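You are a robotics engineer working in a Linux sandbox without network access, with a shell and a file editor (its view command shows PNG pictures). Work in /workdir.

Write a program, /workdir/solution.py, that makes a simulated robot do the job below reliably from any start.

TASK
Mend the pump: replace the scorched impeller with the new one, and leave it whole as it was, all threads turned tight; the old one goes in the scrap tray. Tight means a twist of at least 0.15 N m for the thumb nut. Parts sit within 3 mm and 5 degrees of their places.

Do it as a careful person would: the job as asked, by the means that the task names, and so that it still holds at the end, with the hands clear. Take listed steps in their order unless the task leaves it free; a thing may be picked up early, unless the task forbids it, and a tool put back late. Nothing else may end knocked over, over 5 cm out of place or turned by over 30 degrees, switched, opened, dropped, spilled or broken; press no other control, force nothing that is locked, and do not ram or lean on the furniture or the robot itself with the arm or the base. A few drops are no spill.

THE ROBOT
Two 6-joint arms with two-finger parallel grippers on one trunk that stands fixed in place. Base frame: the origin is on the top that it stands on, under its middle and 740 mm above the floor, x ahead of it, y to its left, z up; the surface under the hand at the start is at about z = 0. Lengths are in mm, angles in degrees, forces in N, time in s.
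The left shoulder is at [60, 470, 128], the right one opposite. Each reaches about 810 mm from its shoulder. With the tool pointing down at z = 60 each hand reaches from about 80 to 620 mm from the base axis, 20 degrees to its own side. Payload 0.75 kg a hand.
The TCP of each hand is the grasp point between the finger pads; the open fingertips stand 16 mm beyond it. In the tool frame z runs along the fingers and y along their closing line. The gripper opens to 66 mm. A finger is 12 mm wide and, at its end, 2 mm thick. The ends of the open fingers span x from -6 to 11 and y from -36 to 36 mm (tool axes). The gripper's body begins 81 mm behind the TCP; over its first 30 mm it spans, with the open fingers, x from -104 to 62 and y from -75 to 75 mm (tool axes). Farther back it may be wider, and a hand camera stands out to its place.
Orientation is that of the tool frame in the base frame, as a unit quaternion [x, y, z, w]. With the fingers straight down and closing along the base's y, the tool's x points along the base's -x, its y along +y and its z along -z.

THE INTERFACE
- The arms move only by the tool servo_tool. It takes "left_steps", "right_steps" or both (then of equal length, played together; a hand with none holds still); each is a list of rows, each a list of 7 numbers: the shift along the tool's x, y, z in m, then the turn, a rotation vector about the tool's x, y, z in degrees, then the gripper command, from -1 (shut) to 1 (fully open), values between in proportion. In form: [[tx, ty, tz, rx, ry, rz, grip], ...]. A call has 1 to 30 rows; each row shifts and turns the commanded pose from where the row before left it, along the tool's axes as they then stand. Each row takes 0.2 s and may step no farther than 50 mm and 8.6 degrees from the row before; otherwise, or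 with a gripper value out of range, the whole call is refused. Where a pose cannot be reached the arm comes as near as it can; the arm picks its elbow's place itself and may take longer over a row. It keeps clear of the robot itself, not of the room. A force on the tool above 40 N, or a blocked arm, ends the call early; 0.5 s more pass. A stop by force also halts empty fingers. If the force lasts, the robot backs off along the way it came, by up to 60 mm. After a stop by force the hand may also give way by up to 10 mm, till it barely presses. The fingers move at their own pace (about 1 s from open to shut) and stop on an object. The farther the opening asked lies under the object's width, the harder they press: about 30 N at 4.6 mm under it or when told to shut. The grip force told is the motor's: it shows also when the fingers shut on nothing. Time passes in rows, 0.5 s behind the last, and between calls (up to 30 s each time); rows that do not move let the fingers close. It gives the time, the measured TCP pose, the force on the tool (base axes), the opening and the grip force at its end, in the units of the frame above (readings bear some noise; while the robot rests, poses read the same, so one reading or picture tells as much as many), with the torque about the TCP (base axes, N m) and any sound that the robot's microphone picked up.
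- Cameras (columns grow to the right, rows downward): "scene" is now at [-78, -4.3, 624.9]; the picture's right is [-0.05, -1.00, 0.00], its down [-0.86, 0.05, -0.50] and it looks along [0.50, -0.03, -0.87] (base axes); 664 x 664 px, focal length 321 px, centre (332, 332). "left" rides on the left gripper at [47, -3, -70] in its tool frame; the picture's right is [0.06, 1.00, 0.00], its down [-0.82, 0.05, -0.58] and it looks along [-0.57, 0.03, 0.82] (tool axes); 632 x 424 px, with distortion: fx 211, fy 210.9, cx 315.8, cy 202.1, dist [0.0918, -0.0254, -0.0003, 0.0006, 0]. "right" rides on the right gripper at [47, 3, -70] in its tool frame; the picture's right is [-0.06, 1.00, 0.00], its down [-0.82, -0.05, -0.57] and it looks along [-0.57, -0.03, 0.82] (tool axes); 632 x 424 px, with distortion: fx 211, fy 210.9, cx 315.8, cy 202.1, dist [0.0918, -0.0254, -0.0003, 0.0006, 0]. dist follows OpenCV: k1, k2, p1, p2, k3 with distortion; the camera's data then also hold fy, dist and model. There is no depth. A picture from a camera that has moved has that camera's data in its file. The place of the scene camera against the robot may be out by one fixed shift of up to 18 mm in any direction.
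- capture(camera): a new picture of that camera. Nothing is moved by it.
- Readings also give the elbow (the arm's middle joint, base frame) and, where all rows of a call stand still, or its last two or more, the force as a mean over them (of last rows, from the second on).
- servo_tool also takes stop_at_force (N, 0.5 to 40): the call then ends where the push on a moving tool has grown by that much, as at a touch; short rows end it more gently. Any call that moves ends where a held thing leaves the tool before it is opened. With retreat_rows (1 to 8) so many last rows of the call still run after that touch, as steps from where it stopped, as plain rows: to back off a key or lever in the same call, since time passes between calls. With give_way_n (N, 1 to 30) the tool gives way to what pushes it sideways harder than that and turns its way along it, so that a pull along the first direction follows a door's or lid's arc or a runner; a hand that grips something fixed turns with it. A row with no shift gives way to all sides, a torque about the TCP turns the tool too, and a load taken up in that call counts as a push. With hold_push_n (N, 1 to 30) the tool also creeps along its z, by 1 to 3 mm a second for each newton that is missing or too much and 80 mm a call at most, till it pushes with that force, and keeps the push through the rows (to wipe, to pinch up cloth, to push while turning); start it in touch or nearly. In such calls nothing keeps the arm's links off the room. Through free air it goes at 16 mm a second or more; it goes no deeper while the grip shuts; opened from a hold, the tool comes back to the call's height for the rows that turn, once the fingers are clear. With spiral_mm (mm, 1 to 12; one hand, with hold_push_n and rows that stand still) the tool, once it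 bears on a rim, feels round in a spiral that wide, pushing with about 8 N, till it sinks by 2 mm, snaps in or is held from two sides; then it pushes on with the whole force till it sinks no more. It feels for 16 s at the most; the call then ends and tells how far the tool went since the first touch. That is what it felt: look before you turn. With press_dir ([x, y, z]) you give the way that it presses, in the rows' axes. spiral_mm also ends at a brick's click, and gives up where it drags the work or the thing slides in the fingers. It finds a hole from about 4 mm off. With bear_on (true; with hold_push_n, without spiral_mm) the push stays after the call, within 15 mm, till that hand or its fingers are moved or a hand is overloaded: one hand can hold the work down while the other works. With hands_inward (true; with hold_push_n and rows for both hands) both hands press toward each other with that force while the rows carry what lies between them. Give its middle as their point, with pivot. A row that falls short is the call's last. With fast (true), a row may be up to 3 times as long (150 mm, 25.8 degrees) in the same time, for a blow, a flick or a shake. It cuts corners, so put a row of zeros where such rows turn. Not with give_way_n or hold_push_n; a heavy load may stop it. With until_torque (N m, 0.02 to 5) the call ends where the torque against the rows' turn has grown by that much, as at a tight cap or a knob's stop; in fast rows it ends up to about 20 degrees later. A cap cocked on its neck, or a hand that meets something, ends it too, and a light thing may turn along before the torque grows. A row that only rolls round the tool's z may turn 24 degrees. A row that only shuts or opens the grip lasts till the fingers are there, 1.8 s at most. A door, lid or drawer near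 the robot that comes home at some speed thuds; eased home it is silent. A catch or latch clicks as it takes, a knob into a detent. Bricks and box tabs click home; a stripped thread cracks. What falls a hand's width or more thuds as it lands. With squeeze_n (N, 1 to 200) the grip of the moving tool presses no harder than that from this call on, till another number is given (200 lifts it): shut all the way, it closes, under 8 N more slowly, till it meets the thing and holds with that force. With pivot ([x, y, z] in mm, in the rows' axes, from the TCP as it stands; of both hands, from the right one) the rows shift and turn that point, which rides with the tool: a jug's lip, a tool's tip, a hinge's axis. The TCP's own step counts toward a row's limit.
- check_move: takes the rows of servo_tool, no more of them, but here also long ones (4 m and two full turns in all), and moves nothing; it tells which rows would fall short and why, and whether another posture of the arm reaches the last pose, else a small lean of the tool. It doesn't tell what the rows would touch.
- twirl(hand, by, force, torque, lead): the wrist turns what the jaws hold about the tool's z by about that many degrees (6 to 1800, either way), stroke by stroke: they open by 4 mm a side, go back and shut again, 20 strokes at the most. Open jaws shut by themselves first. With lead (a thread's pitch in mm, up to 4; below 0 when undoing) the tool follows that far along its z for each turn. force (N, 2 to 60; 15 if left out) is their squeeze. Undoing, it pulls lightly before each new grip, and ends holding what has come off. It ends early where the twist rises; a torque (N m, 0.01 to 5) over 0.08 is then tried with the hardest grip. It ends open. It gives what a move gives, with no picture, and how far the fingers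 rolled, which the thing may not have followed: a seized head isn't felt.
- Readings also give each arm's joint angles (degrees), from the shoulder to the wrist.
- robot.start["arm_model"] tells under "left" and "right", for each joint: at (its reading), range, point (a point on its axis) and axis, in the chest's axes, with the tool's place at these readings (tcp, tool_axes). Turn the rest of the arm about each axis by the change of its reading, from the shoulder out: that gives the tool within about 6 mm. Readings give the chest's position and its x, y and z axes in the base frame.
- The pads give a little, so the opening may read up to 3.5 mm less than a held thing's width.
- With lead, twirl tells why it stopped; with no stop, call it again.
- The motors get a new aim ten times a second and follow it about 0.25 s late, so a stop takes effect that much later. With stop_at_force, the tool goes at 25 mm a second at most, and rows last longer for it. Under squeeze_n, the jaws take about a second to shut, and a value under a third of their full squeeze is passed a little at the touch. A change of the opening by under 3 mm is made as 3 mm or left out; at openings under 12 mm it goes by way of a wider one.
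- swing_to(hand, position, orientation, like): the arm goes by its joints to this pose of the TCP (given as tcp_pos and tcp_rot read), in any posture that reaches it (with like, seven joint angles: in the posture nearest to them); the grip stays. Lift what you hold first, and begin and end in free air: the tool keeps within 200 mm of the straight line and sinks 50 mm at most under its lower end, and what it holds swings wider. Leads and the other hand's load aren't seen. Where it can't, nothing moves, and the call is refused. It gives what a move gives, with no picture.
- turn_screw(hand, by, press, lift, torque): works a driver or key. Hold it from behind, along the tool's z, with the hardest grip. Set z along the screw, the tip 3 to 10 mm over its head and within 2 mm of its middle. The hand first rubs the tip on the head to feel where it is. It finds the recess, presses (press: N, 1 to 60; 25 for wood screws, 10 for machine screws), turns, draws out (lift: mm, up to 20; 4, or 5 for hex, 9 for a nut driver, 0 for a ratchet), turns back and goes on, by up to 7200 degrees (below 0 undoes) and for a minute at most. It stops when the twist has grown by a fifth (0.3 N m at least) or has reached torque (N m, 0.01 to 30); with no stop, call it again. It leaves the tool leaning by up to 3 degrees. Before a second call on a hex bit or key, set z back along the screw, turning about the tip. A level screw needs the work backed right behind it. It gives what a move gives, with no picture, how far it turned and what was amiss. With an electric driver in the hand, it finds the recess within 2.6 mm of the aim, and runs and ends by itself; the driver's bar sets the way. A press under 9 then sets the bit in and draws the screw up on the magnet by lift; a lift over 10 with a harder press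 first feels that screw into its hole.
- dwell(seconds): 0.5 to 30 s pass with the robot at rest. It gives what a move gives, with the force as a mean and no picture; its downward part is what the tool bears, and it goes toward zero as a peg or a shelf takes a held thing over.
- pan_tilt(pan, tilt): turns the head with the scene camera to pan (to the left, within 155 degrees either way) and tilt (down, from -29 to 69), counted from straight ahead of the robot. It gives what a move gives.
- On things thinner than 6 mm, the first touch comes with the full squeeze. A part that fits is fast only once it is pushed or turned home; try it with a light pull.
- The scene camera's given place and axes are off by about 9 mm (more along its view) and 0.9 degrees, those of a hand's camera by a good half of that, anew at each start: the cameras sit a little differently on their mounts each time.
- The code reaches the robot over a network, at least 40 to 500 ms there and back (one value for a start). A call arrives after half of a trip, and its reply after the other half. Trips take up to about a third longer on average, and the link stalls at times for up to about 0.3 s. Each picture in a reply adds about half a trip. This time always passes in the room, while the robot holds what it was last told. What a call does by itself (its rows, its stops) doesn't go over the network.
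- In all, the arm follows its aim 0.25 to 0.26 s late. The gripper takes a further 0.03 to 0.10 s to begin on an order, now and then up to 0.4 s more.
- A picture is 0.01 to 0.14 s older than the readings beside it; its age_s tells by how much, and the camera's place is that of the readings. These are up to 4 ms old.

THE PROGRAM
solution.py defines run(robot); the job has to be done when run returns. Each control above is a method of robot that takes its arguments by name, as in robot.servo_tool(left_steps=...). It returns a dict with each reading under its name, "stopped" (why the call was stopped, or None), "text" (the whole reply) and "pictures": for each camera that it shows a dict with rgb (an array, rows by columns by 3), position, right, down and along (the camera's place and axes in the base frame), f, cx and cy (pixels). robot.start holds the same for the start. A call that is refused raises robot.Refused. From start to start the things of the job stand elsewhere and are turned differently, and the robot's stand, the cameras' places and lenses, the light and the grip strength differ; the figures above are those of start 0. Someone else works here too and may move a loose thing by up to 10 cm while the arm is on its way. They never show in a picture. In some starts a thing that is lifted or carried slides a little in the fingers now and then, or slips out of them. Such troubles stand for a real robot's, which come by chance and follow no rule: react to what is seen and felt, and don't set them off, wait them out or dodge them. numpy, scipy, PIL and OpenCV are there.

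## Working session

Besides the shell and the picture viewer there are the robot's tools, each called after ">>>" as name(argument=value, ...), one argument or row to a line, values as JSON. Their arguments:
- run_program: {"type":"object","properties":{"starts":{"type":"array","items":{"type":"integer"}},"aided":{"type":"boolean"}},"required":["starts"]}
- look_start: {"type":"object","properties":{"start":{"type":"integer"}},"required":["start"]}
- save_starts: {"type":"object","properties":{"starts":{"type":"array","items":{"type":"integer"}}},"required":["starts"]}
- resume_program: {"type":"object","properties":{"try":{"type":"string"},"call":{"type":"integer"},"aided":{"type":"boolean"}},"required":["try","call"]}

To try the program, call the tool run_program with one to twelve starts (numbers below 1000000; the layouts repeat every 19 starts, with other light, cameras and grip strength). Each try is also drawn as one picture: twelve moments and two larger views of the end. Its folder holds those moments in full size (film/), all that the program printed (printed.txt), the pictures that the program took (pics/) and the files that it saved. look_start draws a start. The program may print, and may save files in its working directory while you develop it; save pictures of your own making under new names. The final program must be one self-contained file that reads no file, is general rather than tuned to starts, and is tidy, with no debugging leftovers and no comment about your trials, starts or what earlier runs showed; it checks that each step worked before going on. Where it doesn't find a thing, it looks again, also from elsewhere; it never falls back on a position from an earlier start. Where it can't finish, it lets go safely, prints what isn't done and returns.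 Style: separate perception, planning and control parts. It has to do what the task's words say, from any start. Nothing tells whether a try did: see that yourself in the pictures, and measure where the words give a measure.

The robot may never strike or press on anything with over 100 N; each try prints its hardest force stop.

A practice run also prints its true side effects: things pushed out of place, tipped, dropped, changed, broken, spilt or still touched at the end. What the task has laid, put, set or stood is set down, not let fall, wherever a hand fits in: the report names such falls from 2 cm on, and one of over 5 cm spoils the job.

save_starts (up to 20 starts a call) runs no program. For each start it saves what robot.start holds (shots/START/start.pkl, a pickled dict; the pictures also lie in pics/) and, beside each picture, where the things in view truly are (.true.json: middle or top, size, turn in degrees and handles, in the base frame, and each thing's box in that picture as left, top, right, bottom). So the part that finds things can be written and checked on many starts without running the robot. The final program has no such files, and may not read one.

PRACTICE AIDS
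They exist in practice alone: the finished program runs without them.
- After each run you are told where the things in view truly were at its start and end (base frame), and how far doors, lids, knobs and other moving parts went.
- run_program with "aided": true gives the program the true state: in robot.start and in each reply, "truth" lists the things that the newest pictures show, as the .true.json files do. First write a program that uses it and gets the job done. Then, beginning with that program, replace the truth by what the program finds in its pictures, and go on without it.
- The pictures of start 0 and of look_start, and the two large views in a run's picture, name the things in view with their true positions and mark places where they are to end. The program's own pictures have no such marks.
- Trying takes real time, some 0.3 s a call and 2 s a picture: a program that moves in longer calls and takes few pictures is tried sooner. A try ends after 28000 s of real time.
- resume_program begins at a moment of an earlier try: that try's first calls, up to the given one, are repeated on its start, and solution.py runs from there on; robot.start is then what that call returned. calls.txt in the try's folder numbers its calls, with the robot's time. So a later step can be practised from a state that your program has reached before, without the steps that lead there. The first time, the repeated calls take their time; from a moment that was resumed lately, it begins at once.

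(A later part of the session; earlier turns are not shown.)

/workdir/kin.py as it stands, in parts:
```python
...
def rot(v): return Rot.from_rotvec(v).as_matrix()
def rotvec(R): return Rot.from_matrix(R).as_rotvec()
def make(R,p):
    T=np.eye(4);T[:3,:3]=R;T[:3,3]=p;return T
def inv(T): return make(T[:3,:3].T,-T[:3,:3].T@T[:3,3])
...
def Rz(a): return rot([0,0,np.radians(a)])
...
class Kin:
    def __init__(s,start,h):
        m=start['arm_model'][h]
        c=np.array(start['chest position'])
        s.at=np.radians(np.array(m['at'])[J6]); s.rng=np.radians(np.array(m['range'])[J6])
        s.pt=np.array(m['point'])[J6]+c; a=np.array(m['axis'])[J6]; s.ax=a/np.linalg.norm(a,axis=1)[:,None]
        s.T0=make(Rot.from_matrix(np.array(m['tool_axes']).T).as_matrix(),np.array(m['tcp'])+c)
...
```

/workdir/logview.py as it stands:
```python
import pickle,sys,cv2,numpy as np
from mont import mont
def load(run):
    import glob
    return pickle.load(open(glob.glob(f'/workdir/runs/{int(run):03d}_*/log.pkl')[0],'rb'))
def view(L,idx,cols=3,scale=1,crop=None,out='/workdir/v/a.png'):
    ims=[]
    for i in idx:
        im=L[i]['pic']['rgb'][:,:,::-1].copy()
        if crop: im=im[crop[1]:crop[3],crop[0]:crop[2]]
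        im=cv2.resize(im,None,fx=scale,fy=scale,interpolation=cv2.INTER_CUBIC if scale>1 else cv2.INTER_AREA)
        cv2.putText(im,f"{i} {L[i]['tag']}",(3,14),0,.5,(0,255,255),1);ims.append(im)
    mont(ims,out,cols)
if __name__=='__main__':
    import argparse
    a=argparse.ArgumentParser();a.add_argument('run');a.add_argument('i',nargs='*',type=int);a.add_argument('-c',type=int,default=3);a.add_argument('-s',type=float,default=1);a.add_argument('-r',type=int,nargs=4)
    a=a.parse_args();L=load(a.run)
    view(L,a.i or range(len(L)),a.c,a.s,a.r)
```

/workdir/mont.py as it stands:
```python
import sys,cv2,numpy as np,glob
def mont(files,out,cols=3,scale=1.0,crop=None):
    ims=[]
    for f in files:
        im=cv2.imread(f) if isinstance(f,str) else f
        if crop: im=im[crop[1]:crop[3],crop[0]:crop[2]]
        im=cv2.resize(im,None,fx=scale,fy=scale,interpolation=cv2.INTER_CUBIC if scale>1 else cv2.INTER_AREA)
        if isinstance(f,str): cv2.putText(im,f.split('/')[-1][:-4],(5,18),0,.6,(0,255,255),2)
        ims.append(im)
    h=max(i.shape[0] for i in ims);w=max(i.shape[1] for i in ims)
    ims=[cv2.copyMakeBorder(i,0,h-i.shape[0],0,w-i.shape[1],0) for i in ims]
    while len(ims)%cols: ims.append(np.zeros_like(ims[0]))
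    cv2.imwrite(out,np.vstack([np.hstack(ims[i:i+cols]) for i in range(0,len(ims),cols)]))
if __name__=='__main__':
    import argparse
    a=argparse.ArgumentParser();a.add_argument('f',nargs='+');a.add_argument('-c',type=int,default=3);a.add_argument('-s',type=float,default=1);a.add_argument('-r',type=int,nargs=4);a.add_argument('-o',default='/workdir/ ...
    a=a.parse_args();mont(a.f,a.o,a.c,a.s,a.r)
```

View /workdir/v/b.png

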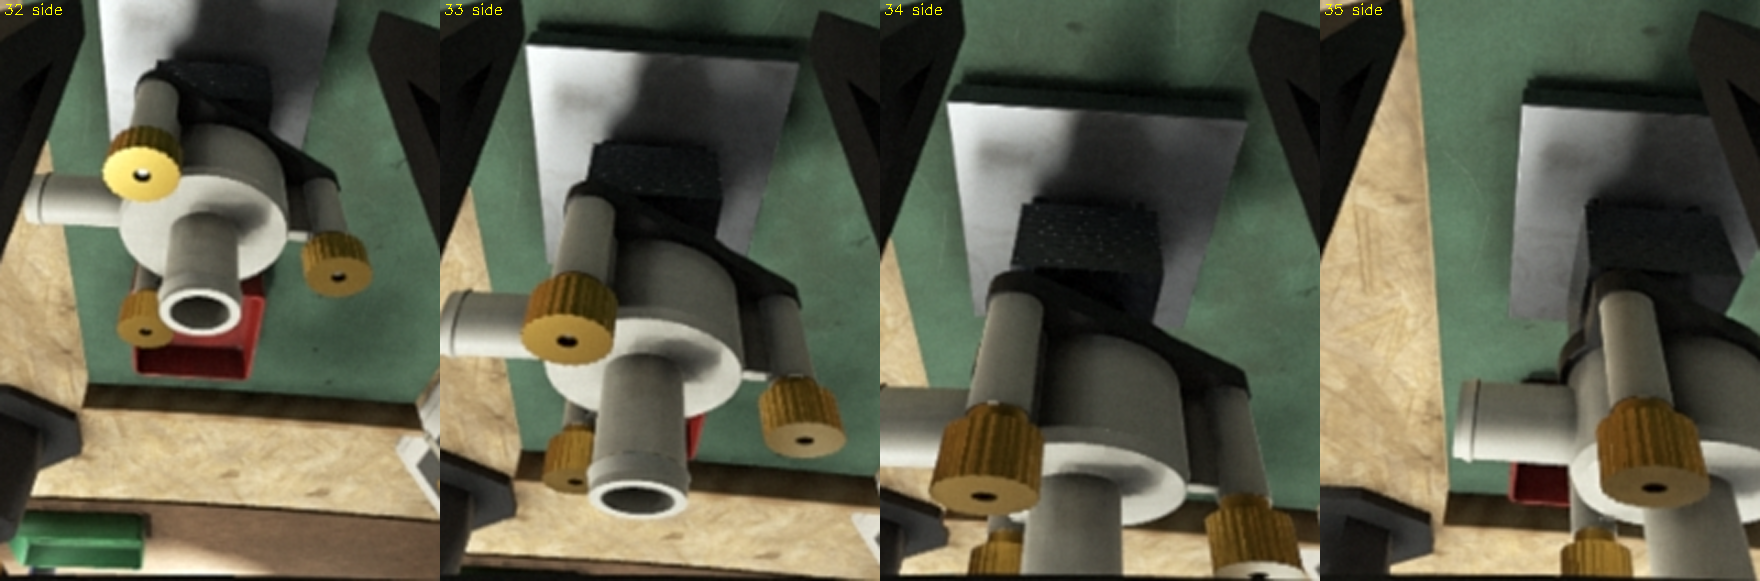

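View /workdir/v/a.png

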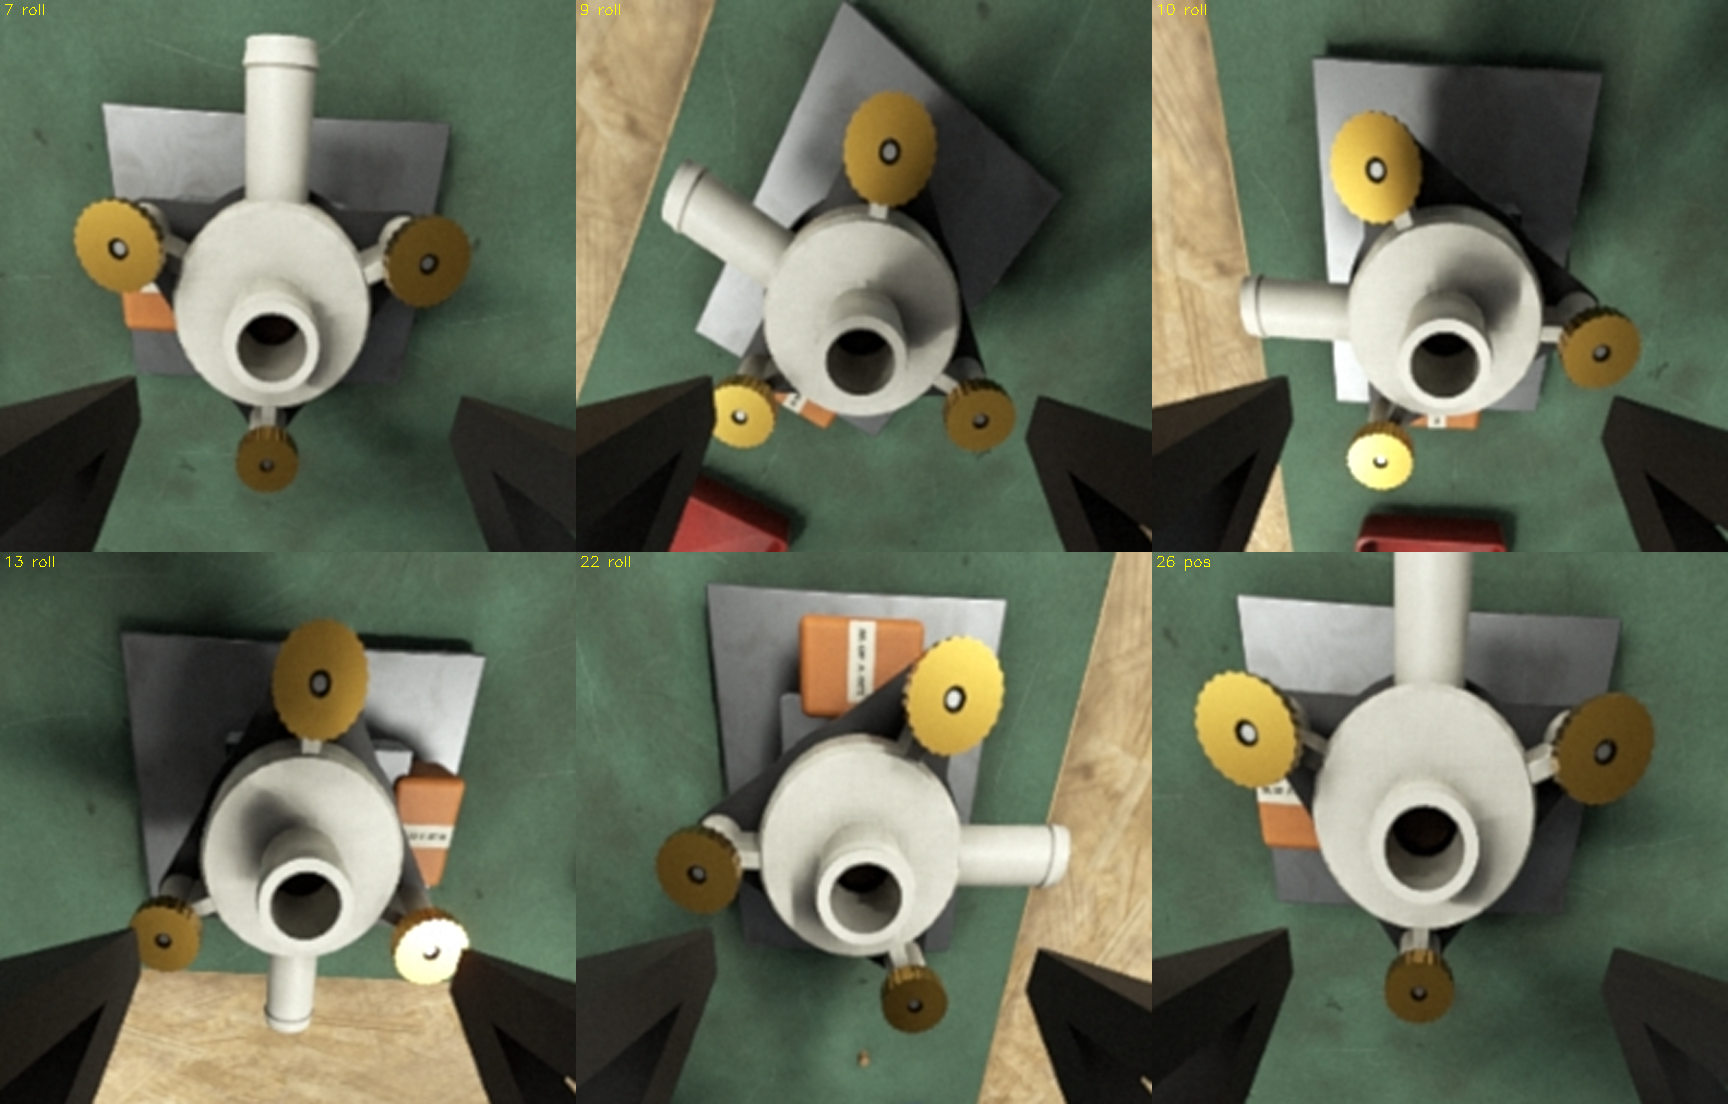

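```bash
cd /workdir; cat > vis.py <<'EOF'
import cv2
import numpy as np
from kin import *

def apply(T, P):
    return np.asarray(P) @ T[:3, :3].T + T[:3, 3]

def unit(v):
    v = np.asarray(v, float)
    return v / np.linalg.norm(v, axis=-1, keepdims=True)

class View:
    """A picture with its lens. Points are given in the camera's frame."""
    def __init__(self, pic):
        self.rgb = pic['rgb']
        self.img = cv2.GaussianBlur(self.rgb.astype(np.float32), (0, 0), 0.6)
        self.f = np.array([pic['f'], pic.get('fy', pic['f'])])
        self.c = np.array([pic['cx'], pic['cy']])
        self.dist = np.array(pic.get('dist', np.zeros(5)), float)
        axes = np.column_stack([pic['right'], pic['down'], pic['along']])
        self.told = make(Rot.from_matrix(axes).as_matrix(), pic['position'])
        self.hidden = np.zeros(self.rgb.shape[:2], bool)

    def project(self, P):
        P = np.asarray(P, float)
        z = np.maximum(P[..., 2], 1.0)
        x, y = np.clip(P[..., 0] / z, -1.9, 1.9), np.clip(P[..., 1] / z, -1.9, 1.9)
        k1, k2, p1, p2, k3 = self.dist
        r2 = x * x + y * y
        s = np.minimum(r2, 3.2)
        k = 1 + s * (k1 + s * (k2 + s * k3))
        u = x * k + 2 * p1 * x * y + p2 * (r2 + 2 * x * x)
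        v = y * k + p1 * (r2 + 2 * y * y) + 2 * p2 * x * y
        return np.stack([u, v], -1) * self.f + self.c

    def rays(self, uv):
        K = np.array([[self.f[0], 0, self.c[0]], [0, self.f[1], self.c[1]], [0, 0, 1]])
        xy = cv2.undistortPoints(np.asarray(uv, float).reshape(-1, 1, 2), K, self.dist)[:, 0]
        return unit(np.column_stack([xy, np.ones(len(xy))]))

    def shows(self, uv, margin=3):
        h, w = self.hidden.shape
        inside = (uv[:, 0] > margin) & (uv[:, 0] < w - 1 - margin) & (uv[:, 1] > margin) & (uv[:, 1] < h - 1 - margin)
        ij = np.where(inside[:, None], np.rint(uv), 0).astype(int)
        return inside & ~self.hidden[ij[:, 1], ij[:, 0]]

    def sample(self, uv, img=None):
        uv = np.asarray(uv, np.float32)
        return cv2.remap(self.img if img is None else img, uv[..., 0], uv[..., 1], cv2.INTER_LINEAR, borderMode=cv2.BORDER_REPLICATE)

class Shape:
    """A rigid thing: convex solids, which hide what lies behind, and the edges to look for."""
    def __init__(self):
        self.cylinders, self.prisms, self.flanks = [], [], []
        self.points, self.tangents, self.tags = np.zeros((0, 3)), np.zeros((0, 3)), []

    def _add(self, P, D, tag):
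        self.points, self.tangents = np.vstack([self.points, P]), np.vstack([self.tangents, D])
        self.tags += [tag] * len(P)

    def ring(self, centre, radius, frame=np.eye(4), n=None, tag=''):
        n = n or int(max(14, min(60, 3.5 * radius)))
        a = np.linspace(0, 2 * np.pi, n, endpoint=False)
        P = np.column_stack([np.cos(a), np.sin(a), 0 * a]) * radius + centre
        self._add(apply(frame, P), np.column_stack([-np.sin(a), np.cos(a), 0 * a]) @ frame[:3, :3].T, tag)

    def line(self, a, b, n, tag=''):
        a, b = np.array(a, float), np.array(b, float)
        self._add(a + np.outer((np.arange(n) + .5) / n, b - a), np.tile(unit(b - a), (n, 1)), tag)

    def cylinder(self, xy, radius, z0, z1, edges='', frame=np.eye(4), n=None, m=6, tag=''):
        frame = frame @ make(np.eye(3), [*xy, 0])
        self.cylinders.append((inv(frame), radius, z0, z1))
        if 't' in edges: self.ring([0, 0, z1], radius, frame, n, tag + 't')
        if 'b' in edges: self.ring([0, 0, z0], radius, frame, n, tag + 'b')
        if 's' in edges: self.flanks.append((frame, radius, z0 + (z1 - z0) * (np.arange(m) + 1) / (m + 1), tag + 's'))

    def prism(self, corners, z0, z1, edges='', n=20, tag=''):
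        """The corners run counter-clockwise."""
        a = np.array(corners, float); b = np.roll(a, -1, 0)
        normals = unit(np.column_stack([b[:, 1] - a[:, 1], a[:, 0] - b[:, 0], 0 * a[:, 0]]))
        N = np.vstack([normals, [0, 0, 1], [0, 0, -1]])
        self.prisms.append((N, np.r_[(normals[:, :2] * a).sum(1), z1, -z0]))
        for p, q in zip(a, b):
            if 't' in edges: self.line([*p, z1], [*q, z1], n, tag + 't')
            if 'b' in edges: self.line([*p, z0], [*q, z0], n, tag + 'b')

    def join(self, other, T=np.eye(4), edges=True):
        self.cylinders += [(F @ inv(T), *rest) for F, *rest in other.cylinders]
        self.prisms += [(N @ T[:3, :3].T, d + N @ T[:3, :3].T @ T[:3, 3]) for N, d in other.prisms]
        if edges:
            self.flanks += [(T @ F, *rest) for F, *rest in other.flanks]
            self.points = np.vstack([self.points, apply(T, other.points)])
            self.tangents = np.vstack([self.tangents, other.tangents @ T[:3, :3].T])
            self.tags += other.tags
        return self

    def hides(self, P, eye, skin=0.25):
        out = np.zeros(len(P), bool)
        for F, radius, z0, z1 in self.cylinders:
            p = apply(F, P); d = apply(F, eye) - p + 1e-9
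            a, b = (d[:, :2] ** 2).sum(1), (p[:, :2] * d[:, :2]).sum(1)
            disc = b * b - a * ((p[:, :2] ** 2).sum(1) - (radius - skin) ** 2)
            root = np.sqrt(np.maximum(disc, 0))
            s0, s1 = (z0 + skin - p[:, 2]) / d[:, 2], (z1 - skin - p[:, 2]) / d[:, 2]
            near = np.maximum(np.maximum((-b - root) / a, np.minimum(s0, s1)), 0)
            far = np.minimum(np.minimum((-b + root) / a, np.maximum(s0, s1)), 1)
            out |= (disc > 0) & (near < far)
        for N, d in self.prisms:
            room, rate = d - skin - P @ N.T, (eye - P) @ N.T + 1e-9
            s = room / rate
            out |= np.maximum(np.where(rate < 0, s, 0).max(1), 0) < np.minimum(np.where(rate > 0, s, 1).min(1), 1)
        return out

    def all_edges(self, eye):
        P, D, tags = [self.points], [self.tangents], list(self.tags)
        for F, radius, heights, tag in self.flanks:
            e = apply(inv(F), eye)
            spread = np.arccos(min(1, radius / max(np.hypot(*e[:2]), 1e-6)))
            for a in np.arctan2(e[1], e[0]) + np.array([spread, -spread]):
                P.append(apply(F, np.column_stack([0 * heights + radius * np.cos(a), 0 * heights + radius * np.sin(a), heights])))
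                D.append(np.tile(F[:3, 2], (len(heights), 1))); tags += [tag] * len(heights)
        return np.vstack(P), np.vstack(D), np.array(tags)

def outline(view, shape, T):
    """The shape's edge points in sight, for the shape at T in the camera's frame."""
    eye = inv(T)[:3, 3]
    P, D, tags = shape.all_edges(eye)
    uv = view.project(apply(T, P))
    along = view.project(apply(T, P + .1 * D)) - uv
    length = np.linalg.norm(along, axis=1)
    keep = view.shows(uv) & ~shape.hides(P, eye) & (length > 0.02) & (apply(T, P)[:, 2] > 10)
    along = along[keep] / length[keep, None]
    return P[keep], uv[keep], np.column_stack([-along[:, 1], along[:, 0]]), np.flatnonzero(keep)

def edge_profiles(view, uv, normal, reach, step=0.5):
    """How sharply the colour changes across each edge, at offsets along its normal."""
    s = np.arange(-reach - 1, reach + 1.01, step)
    along = np.column_stack([normal[:, 1], -normal[:, 0]])
    base = uv[:, None] + s[None, :, None] * normal[:, None]
    strip = sum(view.sample(base + k * along[:, None]) for k in (-1, 0, 1)) / 3
    k = int(round(.5 / step)) or 1
    return s[k:-k], np.linalg.norm(strip[:, 2 * k:] - strip[:, :-2 * k], axis=2) / (2 * k * step)

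def edge_candidates(view, uv, normal, reach, count=3, floor=5.0):
    s, g = edge_profiles(view, uv, normal, reach)
    lo, mid, hi = g[:, :-2], g[:, 1:-1], g[:, 2:]
    peak = np.where((mid >= lo) & (mid > hi) & (mid > floor), mid, 0)
    offset = s[1:-1] + .25 * (lo - hi) / np.minimum(lo - 2 * mid + hi, -1e-6)
    best = np.argsort(-peak, 1)[:, :count]
    strength = np.take_along_axis(peak, best, 1)
    return np.where(strength > 0, np.take_along_axis(offset, best, 1), 1e3), strength

def nudge(T, x, centre):
    """T shifted by x[:3] and turned by x[3:] about centre, all in its own frame."""
    R = rot(x[3:])
    return T @ make(R, centre - R @ centre + x[:3])

class Fit:
    pass

def fit_shape(view, shape, T, reaches=(6, 3, 2), prior=None, centre=None):
    """Lays the shape's edges on the picture's. prior: (pose, six spreads in mm and degrees)."""
    centre = np.zeros(3) if centre is None else np.asarray(centre, float)
    T0, spread = prior or (T, [30, 30, 30, 20, 20, 20])
    stiff = 1 / (np.array(spread, float) * [1, 1, 1, *[np.pi / 180] * 3]) ** 2
    out = Fit(); out.pose, out.share, out.count, out.spread = T, 0., 0, np.full(6, 99.)
    for reach in reaches:
        P, uv, normal, index = outline(view, shape, T)
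        if len(P) < 8: return out
        offset, strength = edge_candidates(view, uv, normal, reach)
        weight = strength / (strength + 15)
        rows = np.arange(len(P))
        for width in np.geomspace(reach * .6, max(.45, reach * .15), 5):
            now = view.project(apply(T, P))
            gap = offset - ((now - uv) * normal).sum(1)[:, None]
            score = weight / (1 + (gap / width) ** 2) ** 2
            pick = score.argmax(1)
            miss, w = gap[rows, pick], score[rows, pick] / width ** 2
            steps = np.diag([.05] * 3 + [1e-3] * 3)
            J = np.column_stack([((view.project(apply(nudge(T, d, centre), P)) - now) * normal).sum(1) / d.sum() for d in steps])
            D = inv(T) @ T0
            pull = np.r_[apply(D, centre) - centre, rotvec(D[:3, :3])]
            H = J.T @ (J * w[:, None]) + np.diag(stiff)
            T = nudge(T, np.linalg.solve(H, J.T @ (w * miss) + stiff * pull), centre)
    out.pose, out.count, out.share = T, int((abs(miss) < .8).sum()), float((abs(miss) < .8).mean())
    out.spread = np.sqrt(np.diag(np.linalg.inv(H))) * [1, 1, 1, *[180 / np.pi] * 3]
    out.index, out.target, out.normal, out.miss, out.w = index, uv + offset[rows, pick][:, None] * normal, normal, miss, w
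    return out
EOF
cat > dev.py <<'EOF'
from vis import *
from logview import load
from mont import mont
np.set_printoptions(precision=2,suppress=True,linewidth=170)
def draw(view,items,scale=3,crop=None,label=''):
    if crop is None:
        uv=np.vstack([outline(view,s,T)[1] for s,T in items]);c=(uv.min(0)+uv.max(0))/2;h=max(40,(uv.max(0)-uv.min(0)).max()/2+8)
        crop=[int(c[0]-h),int(c[1]-h),int(c[0]+h),int(c[1]+h)];scale=scale*170/(2*h)
    M=np.array([[scale,0,-crop[0]*scale],[0,scale,-crop[1]*scale]])
    im=view.rgb[:,:,::-1].copy()
    e=cv2.morphologyEx(view.hidden.astype(np.uint8),cv2.MORPH_GRADIENT,np.ones((2,2),np.uint8))>0;im[e]=(im[e]*.5+[127,60,0]).astype(np.uint8)
    im=cv2.warpAffine(im,M,(int((crop[2]-crop[0])*scale),int((crop[3]-crop[1])*scale)),flags=cv2.INTER_CUBIC)
    for (s,T),col in zip(items,[(0,0,255),(255,0,255),(0,255,0),(255,255,0)]*3):
        for p in outline(view,s,T)[1]:
            q=(p-crop[:2])*scale;cv2.circle(im,(int(q[0]*16),int(q[1]*16)),20,col,-1,cv2.LINE_AA,4)
    cv2.putText(im,label,(3,14),0,.5,(0,255,255),1)
    return im
def six(T): return np.r_[T[:3,3],np.degrees(rotvec(T[:3,:3]))]
EOF
cat > pm.py <<'EOF'
from dev import *
G=dict(R=48.,ang=115.,nr=11.,nz0=114.,nz1=125.,hole=2.7,br=28.,bz=113.,ir=11.,barb=11.8,iin=8.8,iz=141.,sr=7.,orad=9.,oz=99.,oend=68.,px0=-55.,px1=55.,py0=-70.,py1=70.,pz=21.)
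def studs(g): return [g['R']*np.array([np.cos(a),np.sin(a)]) for a in np.radians([0,g['ang'],-g['ang']])]
def pump(g):
    s=Shape()
    for p in studs(g):
        s.cylinder(p,g['nr'],g['nz0'],g['nz1'],'tbs',n=36,m=3,tag='nut');s.ring([*p,g['nz1']],g['hole'],n=12,tag='hole')
        s.cylinder(p,g['sr'],85,112,'s',tag='sleeve')
    s.cylinder([0,0],g['br'],85,g['bz'],'ts',n=60,tag='body')
    s.cylinder([0,0],g['ir'],g['bz'],136,'s',tag='inlet');s.cylinder([0,0],g['barb'],136,g['iz'],'t',n=36,tag='barb');s.ring([0,0,g['iz']],g['iin'],n=30,tag='bore')
    F=make(rot([0,-np.pi/2,0]),[0,0,g['oz']])
    s.cylinder([0,0],g['orad'],26,g['oend']-6,'s',F,m=14,tag='outlet');s.cylinder([0,0],g['orad']+.6,g['oend']-6,g['oend'],'',F)
    s.prism([[g['px0'],g['py0']],[g['px1'],g['py0']],[g['px1'],g['py1']],[g['px0'],g['py1']]],11,g['pz'],'t',n=30,tag='plate')
    a,b,c=studs(g)
    s.prism([a+[5,-6],a+[5,6],b+[1,7],b+[-7,0],c+[-7,0],c+[1,-7]],80,85)
    s.prism([[-24,-30],[24,-30],[24,30],[-24,30]],20,55);s.prism([[-20,-60],[20,-60],[20,-28],[-20,-28]],20,58)
    return s
if __name__=='__main__':
    L=load(6);ims=[]
    for i in (7,10,13,22,32,33):
        v=View(L[i]['pic']);T=inv(v.told)@make(np.eye(3),[279.3,20.2,0]);sh=pump(G)
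        ims.append(draw(v,[(sh,T)]))
    mont(ims,'v/a.png',3)
EOF
python3 pm.py
```

```text
(no output)
```

View /workdir/v/a.png

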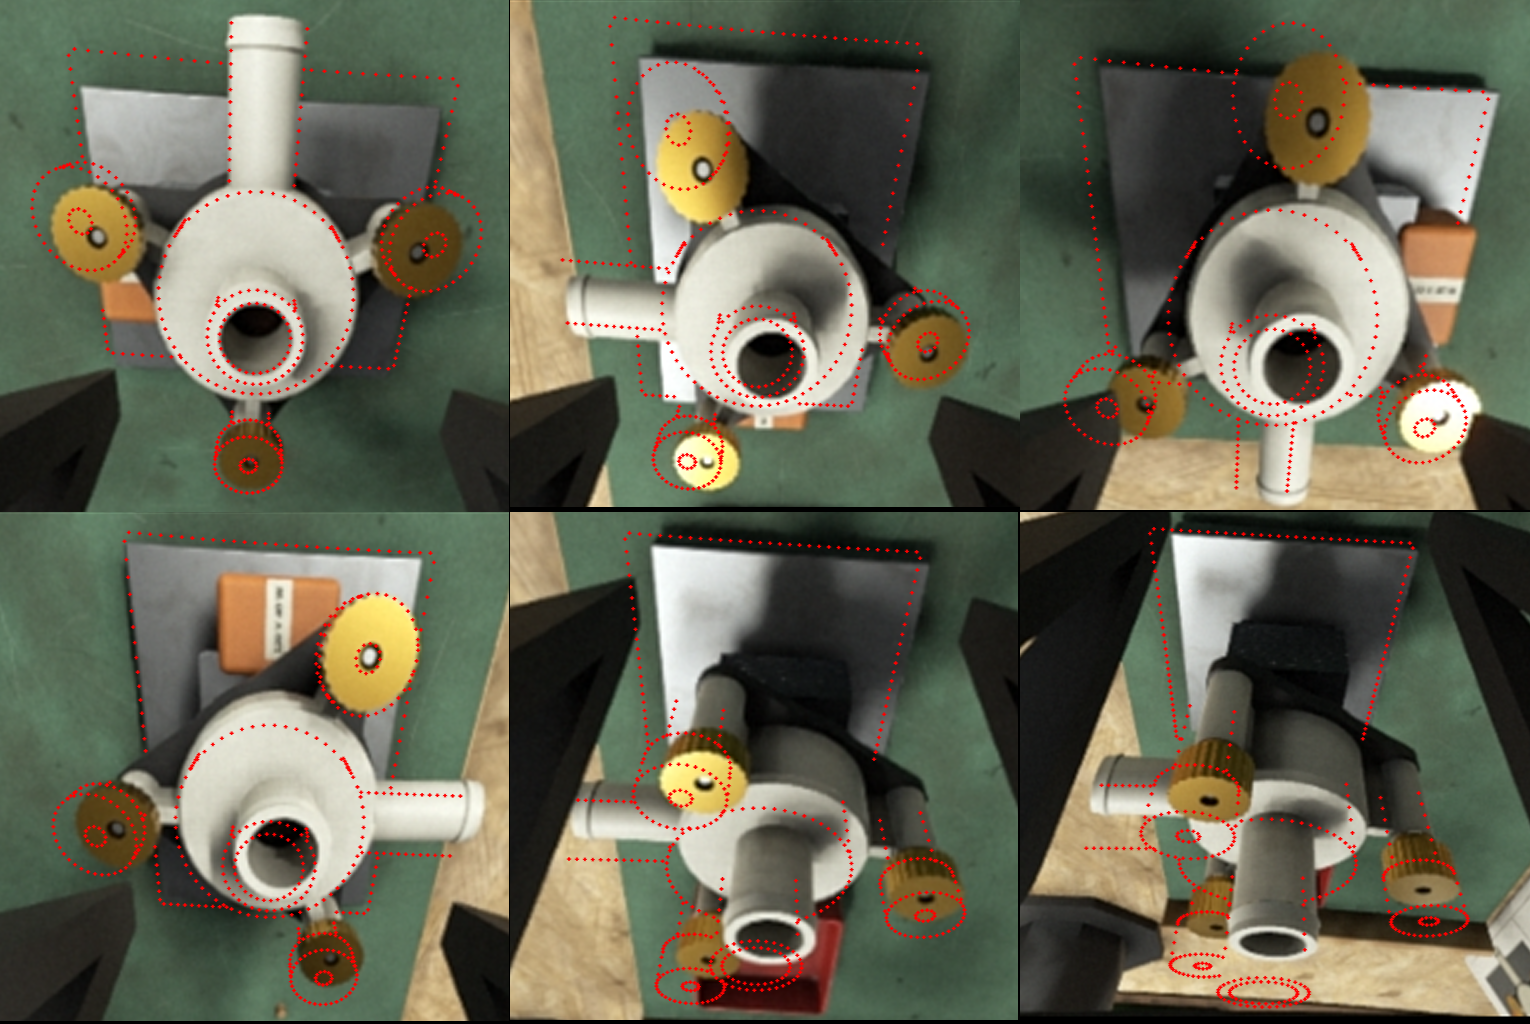

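```bash
cd /workdir; cat >> vis.py <<'EOF'

def edge_maps(view, bins=8):
    """For each direction, how well an edge with that normal passes near each pixel (0 to 1)."""
    if not hasattr(view, 'maps'):
        gx, gy = (cv2.Sobel(view.img, cv2.CV_32F, *d, scale=1 / 8) for d in ((1, 0), (0, 1)))
        xx, yy, xy = (gx * gx).sum(2), (gy * gy).sum(2), (gx * gy).sum(2)
        strength, angle = np.sqrt(xx + yy), np.arctan2(2 * xy, xx - yy)
        strength = strength ** 2 / (strength ** 2 + 100)
        view.maps = []
        for k in range(bins):
            m = (strength * np.maximum(np.cos(angle - 2 * np.pi * k / bins), 0) ** 2).astype(np.float32)
            m = cv2.GaussianBlur(cv2.dilate(m, np.ones((2, 2), np.uint8)), (0, 0), 1.0)
            view.maps.append(m - .7 * cv2.blur(m, (15, 15)))
    return view.maps

def slide_search(view, shape, poses, radius, centre, keep=4):
    """Slides the outline of each pose over the picture; gives the best poses found."""
    maps = [np.pad(m, radius) for m in edge_maps(view)]
    found = []
    for T in poses:
        _, uv, normal, _ = outline(view, shape, T)
        if len(uv) < 8: continue
        bins = np.rint(np.arctan2(normal[:, 1], normal[:, 0]) / np.pi * len(maps)).astype(int) % len(maps)
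        score = np.zeros((2 * radius + 1,) * 2, np.float32)
        for (u, v), k in zip(np.rint(uv).astype(int), bins):
            score += maps[k][v:v + 2 * radius + 1, u:u + 2 * radius + 1]
        dv, du = np.unravel_index(score.argmax(), score.shape)
        c = apply(T, centre)
        ray = view.rays(view.project(c) + [du - radius, dv - radius])[0]
        found.append((score.max() / (len(uv) + 10), make(T[:3, :3], T[:3, 3] + ray * c[2] / ray[2] - c)))
    return [T for _, T in sorted(found, key=lambda f: -f[0])[:keep]]
EOF
cat > fit1.py <<'EOF'
from pm import *
import time,pickle
L=load(6);sh=pump(G);ims=[];res={}
c=np.array([0,0,115.])
for i,l in enumerate(L):
    if l['tag']=='gap' and i not in(0,6,37):continue
    t=time.time()
    v=View(l['pic']);W=make(np.eye(3),[279.3,20.2,0]);T=inv(v.told)@W
    ray=unit(apply(T,c))
    poses=[make(np.eye(3),ray*d)@T@make(Rz(a),[0,0,0]) for d in (-16,-8,0,8,16,24) for a in (-5,0,5)]
    fits=[fit_shape(v,sh,P,(6,4,2,2),centre=c) for P in slide_search(v,sh,poses,35,c,3)]
    f=max(fits,key=lambda f:f.share)
    res[i]=f.pose
    true=W@inv(f.pose)
    print(i,l['tag'],f'{f.share:.2f}',true[:3,3]-v.told[:3,3],np.degrees(rotvec(true[:3,:3]@v.told[:3,:3].T)),f.spread,round(time.time()-t,2))
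    if i in (7,10,13,22,32,33): ims.append(draw(v,[(sh,f.pose)]))
mont(ims,'v/a.png',3);pickle.dump(res,open('poses6.pkl','wb'))
EOF
python3 fit1.py
```

```text
0 gap 0.61 [ 1.85 -0.17 12.87] [ 0.14  2.33 -0.9 ] [0.07 0.07 0.2  0.07 0.06 0.06] 0.17
6 gap 0.59 [ 1.95 -0.06 12.9 ] [ 0.14  2.43 -0.92] [0.07 0.06 0.2  0.07 0.06 0.06] 0.14
7 roll 0.56 [ 1.66  0.37 12.89] [ 0.03  2.37 -0.85] [0.06 0.06 0.17 0.07 0.06 0.05] 0.14
8 roll 0.56 [ 0.64  2.09 12.48] [ 0.24  2.28 -0.82] [0.06 0.06 0.17 0.07 0.06 0.06] 0.14
9 roll 0.55 [-0.82  4.89 11.85] [ 0.25  1.82 -0.9 ] [0.07 0.06 0.17 0.06 0.07 0.06] 0.14
10 roll 0.60 [ 0.21  6.16 11.32] [ 0.39  1.67 -0.74] [0.06 0.06 0.16 0.06 0.06 0.06] 0.14
11 roll 0.56 [2.77 8.37 9.87] [ 0.1   1.62 -0.8 ] [0.05 0.06 0.15 0.05 0.08 0.06] 0.14
12 roll 0.52 [5.06 8.25 9.33] [-0.11  1.54 -0.7 ] [0.06 0.06 0.16 0.06 0.08 0.06] 0.14
13 roll 0.54 [6.75 7.17 9.25] [-0.21  1.43 -0.74] [0.06 0.05 0.17 0.06 0.07 0.06] 0.14
14 roll 0.56 [5.13 8.57 9.63] [-0.13  1.56 -0.68] [0.06 0.06 0.16 0.06 0.08 0.06] 0.14
15 roll 0.55 [ 2.74  7.95 10.02] [ 0.1   1.63 -0.78] [0.06 0.06 0.15 0.05 0.08 0.06] 0.15
16 roll 0.57 [ 0.37  6.28 11.26] [ 0.35  1.69 -0.79] [0.05 0.06 0.16 0.06 0.06 0.05] 0.14
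17 roll 0.55 [-0.35  4.5  12.26] [ 0.25  1.87 -0.85] [0.06 0.06 0.16 0.06 0.06 0.06] 0.14
18 roll 0.59 [ 0.38  2.19 12.53] [ 0.2   2.25 -0.84] [0.06 0.06 0.16 0.06 0.06 0.05] 0.15
19 roll 0.58 [ 1.78  0.43 12.74] [ 0.04  2.4  -0.87] [0.06 0.05 0.16 0.07 0.06 0.05] 0.15
20 roll 0.58 [ 3.51 -0.67 12.58] [-0.17  2.3  -0.88] [0.06 0.06 0.16 0.06 0.06 0.05] 0.14
21 roll 0.56 [ 6.06 -0.28 12.18] [-0.39  2.31 -0.82] [0.06 0.06 0.16 0.05 0.07 0.06] 0.14
22 roll 0.52 [ 7.73  0.91 11.34] [-0.48  2.09 -0.86] [0.06 0.06 0.15 0.05 0.07 0.06] 0.14
23 roll 0.55 [ 5.84 -0.33 12.21] [-0.42  2.26 -0.84] [0.06 0.07 0.17 0.06 0.07 0.06] 0.14
24 roll 0.58 [ 3.78 -0.56 12.71] [-0.2   2.36 -0.88] [0.05 0.05 0.15 0.06 0.06 0.05] 0.14
25 roll 0.56 [ 1.7   0.44 12.71] [ 0.01  2.35 -0.8 ] [0.06 0.06 0.16 0.08 0.06 0.06] 0.14
26 pos 0.56 [ 1.44  0.28 12.79] [-0.02  2.29 -0.8 ] [0.05 0.05 0.14 0.07 0.05 0.05] 0.14
27 pos 0.54 [ 1.42 -0.84 12.98] [ 0.16  2.38 -0.64] [0.05 0.05 0.13 0.06 0.05 0.05] 0.14
28 pos 0.57 [ 1.62  0.23 12.72] [ 0.11  2.41 -0.81] [0.07 0.06 0.17 0.08 0.07 0.06] 0.14
29 pos 0.58 [ 1.78  1.55 12.96] [-0.2   2.34 -1.  ] [0.06 0.06 0.15 0.07 0.06 0.06] 0.15
30 pos 0.59 [ 1.3  -1.35 13.05] [ 0.28  2.43 -0.49] [0.08 0.07 0.16 0.07 0.07 0.06] 0.16
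31 pos 0.55 [ 1.53 -1.27 12.84] [ 0.3   2.5  -0.49] [0.07 0.06 0.13 0.06 0.06 0.05] 0.16
32 side 0.64 [-1.91  5.84  8.18] [-0.64  1.57  0.16] [0.06 0.19 0.13 0.09 0.06 0.08] 0.15
33 side 0.62 [-2.51  3.91  7.89] [-0.83  1.45  0.37] [0.06 0.17 0.07 0.05 0.04 0.08] 0.15
34 side 0.42 [-7.09 -0.98 -2.76] [0.   0.94 0.13] [0.12 0.27 0.17 0.18 0.08 0.13] 0.14
35 side 0.33 [-5.42  1.9   9.21] [-0.28  0.02  0.19] [0.1  0.21 0.09 0.1  0.07 0.1 ] 0.13
36 side 0.46 [-2.54  8.17 13.79] [0.46 1.52 0.45] [0.07 0.19 0.09 0.12 0.07 0.13] 0.14
37 gap 0.60 [-0.82  7.32  8.22] [ 0.78  0.57 -3.05] [0.06 0.07 0.17 0.07 0.06 0.06] 0.15
44 roll 0.60 [-0.69  6.37  8.38] [ 1.02  0.66 -2.97] [0.06 0.05 0.16 0.07 0.05 0.05] 0.14
45 roll 0.58 [-3.73  5.14  8.07] [ 1.06  0.56 -2.97] [0.06 0.06 0.16 0.06 0.06 0.06] 0.14
46 roll 0.54 [-7.19  3.66  7.66] [ 0.8   0.1  -3.08] [0.07 0.08 0.2  0.07 0.07 0.07] 0.14
47 roll 0.57 [-6.22 -0.27  7.43] [ 1.03  0.39 -3.03] [0.06 0.08 0.16 0.06 0.08 0.07] 0.14
48 roll 0.59 [-4.57 -4.07  7.09] [ 1.25  0.45 -3.02] [0.06 0.07 0.15 0.05 0.09 0.06] 0.14
49 roll 0.61 [-1.92 -5.88  7.19] [ 1.31  0.48 -3.04] [0.06 0.06 0.16 0.06 0.07 0.06] 0.14
50 roll 0.51 [ 1.87 -5.64  6.73] [ 1.18  0.79 -3.02] [0.06 0.06 0.18 0.06 0.07 0.06] 0.14
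51 roll 0.60 [-2.15 -6.06  6.97] [ 1.33  0.47 -3.04] [0.06 0.07 0.16 0.06 0.08 0.06] 0.14
52 roll 0.56 [-4.82 -4.12  6.96] [ 1.27  0.34 -3.01] [0.06 0.07 0.16 0.05 0.08 0.06] 0.14
53 roll 0.57 [-7.12  1.48  7.12] [ 0.6   0.19 -3.21] [0.05 0.08 0.17 0.06 0.07 0.06] 0.14
54 roll 0.57 [-4.97  3.65  7.42] [ 0.75  0.66 -2.95] [0.07 0.07 0.18 0.06 0.07 0.07] 0.14
55 roll 0.57 [-2.79  6.83  7.53] [ 0.6   0.77 -2.98] [0.06 0.07 0.2  0.07 0.06 0.06] 0.14
56 roll 0.59 [-0.59  6.32  8.17] [ 1.03  0.65 -2.93] [0.05 0.05 0.15 0.07 0.05 0.05] 0.14
57 roll 0.56 [2.65 6.2  8.61] [ 1.    0.7  -2.98] [0.05 0.05 0.15 0.07 0.06 0.05] 0.14
58 roll 0.53 [6.58 4.26 8.3 ] [ 1.04  1.06 -3.19] [0.07 0.06 0.17 0.07 0.07 0.05] 0.13
59 roll 0.50 [6.39 1.84 8.53] [ 1.13  0.65 -2.94] [0.05 0.05 0.17 0.1  0.07 0.05] 0.13
60 roll 0.53 [5.57 4.73 8.56] [ 0.91  0.74 -2.99] [0.06 0.06 0.16 0.08 0.06 0.06] 0.14
61 roll 0.56 [2.64 6.4  8.72] [ 0.99  0.68 -2.96] [0.05 0.05 0.15 0.07 0.06 0.05] 0.14
62 roll 0.60 [-0.57  6.62  8.4 ] [ 0.98  0.6  -3.  ] [0.06 0.05 0.15 0.07 0.05 0.05] 0.14
```

View /workdir/v/a.png

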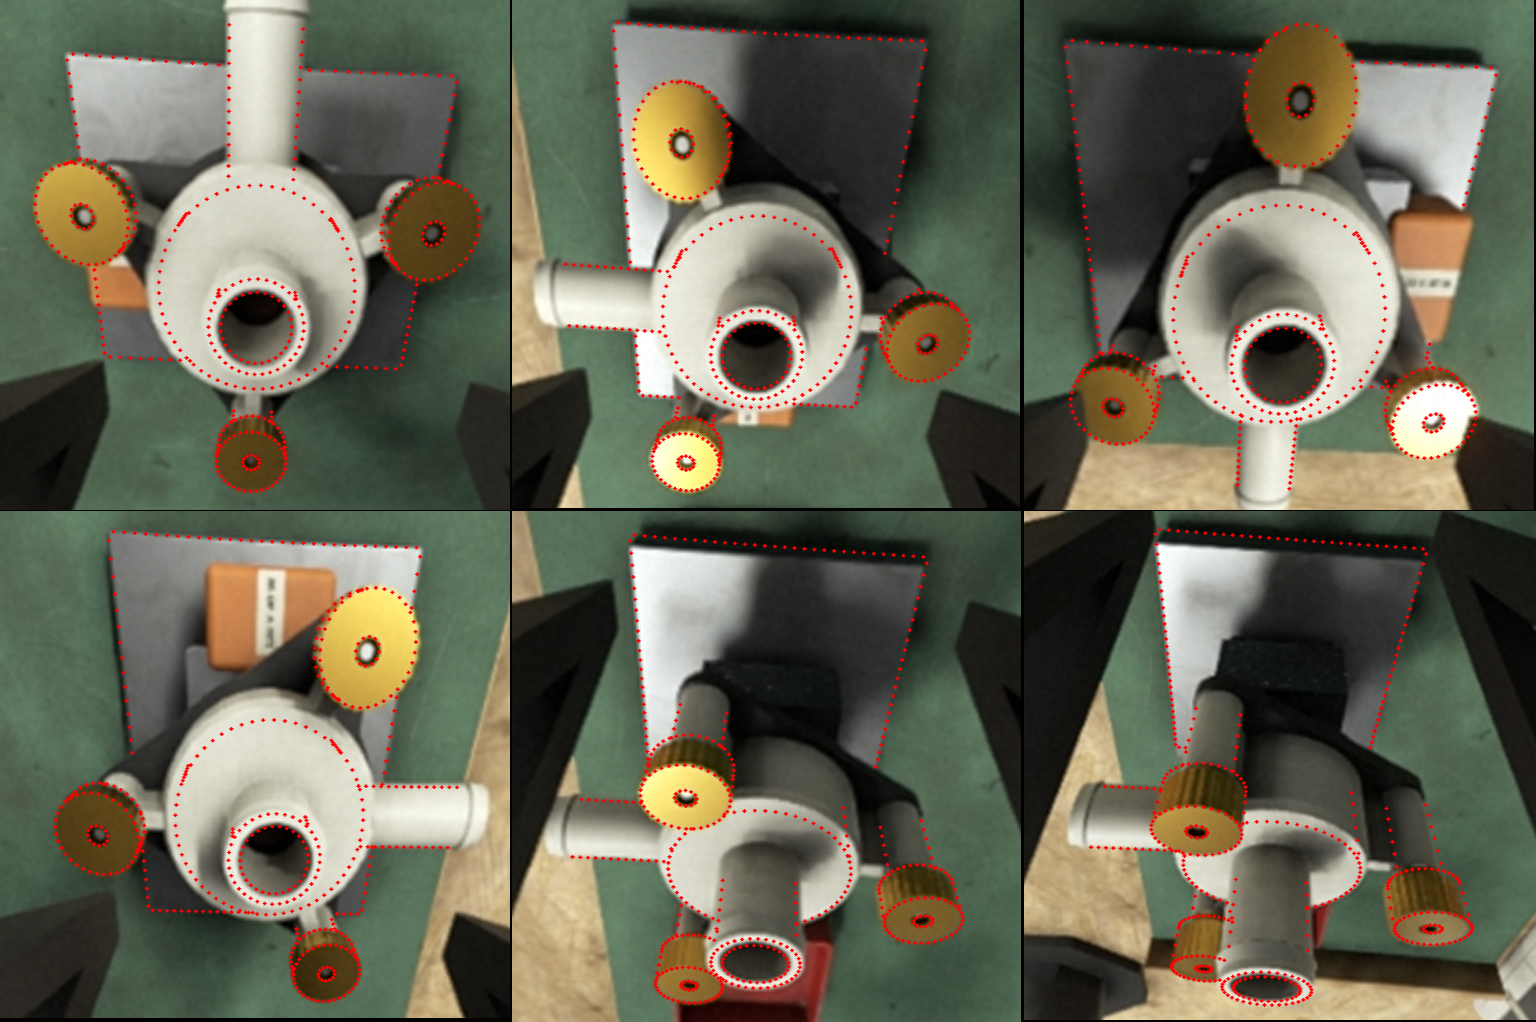

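```bash
cd /workdir; cat >> dev.py <<'EOF'
def bundle(build,G,free,views,poses,centre,rounds=((4,3),(3,2),(2,2),(2,1.5),(1.5,1.5)),priors=None,spread=None):
    """alternate: fit poses, then Schur step on geometry"""
    G=dict(G);centre=np.array(centre,float)
    for reaches in rounds:
        sh=build(G);alt=[build({**G,k:G[k]+.05}) for k in free]
        S=np.eye(len(free))*1.;b=np.zeros(len(free));shares=[];back=[]
        for i,v in enumerate(views):
            f=fit_shape(v,sh,poses[i],reaches,centre=centre,prior=None if priors is None else priors[i]);T=poses[i]=f.pose;shares.append(f.share)
            if f.count<8: back.append(None);continue
            eye=inv(T)[:3,3];P=sh.all_edges(eye)[0][f.index];now=v.project(apply(T,P))
            A=np.column_stack([((v.project(apply(nudge(T,d,centre),P))-now)*f.normal).sum(1)/d.sum() for d in np.diag([.05]*3+[1e-3]*3)])
            B=np.column_stack([((v.project(apply(T,a.all_edges(eye)[0][f.index]))-now)*f.normal).sum(1)/.05 for a in alt])
            r=((f.target-now)*f.normal).sum(1);w=f.w
            sp=np.array([30,30,30,20,20,20.] if priors is None else priors[i][1],float)
            Hi=np.linalg.inv(A.T@(A*w[:,None])+np.diag(1/(sp*[1,1,1,*[np.pi/180]*3])**2));AB=A.T@(B*w[:,None])
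            S+=B.T@(B*w[:,None])-AB.T@Hi@AB;b+=B.T@(w*r);back.append(-Hi@AB)
        d=np.linalg.solve(S,b)*1.3
        for k,x in zip(free,d):G[k]+=x
        for i,B in enumerate(back):
            if B is not None: poses[i]=nudge(poses[i],B@d,centre)
        print('share',np.mean(shares).round(3),np.min(shares).round(2),'step',abs(d).max().round(2))
    print({k:round(float(G[k]),2) for k in G});return G,poses
EOF
cat > fit2.py <<'EOF'
from pm import *
import pickle
L=load(6);res=pickle.load(open('poses6.pkl','rb'))
idx=[i for i in res if (i%2==0 or 26<=i<=36) and i not in (34,35)]
views=[View(L[i]['pic']) for i in idx];poses=[res[i] for i in idx]
G.update(br=31,pz=23,iz=141)
free=[k for k in G if k not in('R','nz1','oend')]
G,poses=bundle(pump,G,free,views,poses,[0,0,115],rounds=((4,3),(4,3),(3,2),(3,2),(2,2),(2,2),(2,1.5),(1.5,1.5),(1.5,1.5)))
sh=pump(G)
mont([draw(v,[(sh,T)],label=str(i)) for i,v,T in zip(idx,views,poses) if i in(10,22,31,32,33,36)],'v/a.png',3)
pickle.dump(G,open('G.pkl','wb'))
EOF
python3 fit2.py
```

```text
share 0.644 0.46 step 0.84
share 0.802 0.52 step 0.68
share 0.851 0.59 step 0.24
share 0.854 0.63 step 0.13
share 0.853 0.61 step 0.05
share 0.853 0.61 step 0.02
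share 0.851 0.61 step 0.02
share 0.851 0.61 step 0.02
share 0.852 0.61 step 0.02
{'R': 48.0, 'ang': 115.01, 'nr': 11.37, 'nz0': 115.53, 'nz1': 125.0, 'hole': 2.71, 'br': 31.14, 'bz': 111.27, 'ir': 10.91, 'barb': 13.01, 'iin': 9.72, 'iz': 141.2, 'sr': 7.59, 'orad': 9.47, 'oz': 97.66, 'oend': 68.0, 'px0': -54.51, 'px1': 54.65, 'py0': -69.25, 'py1': 69.51, 'pz': 24.33}
```

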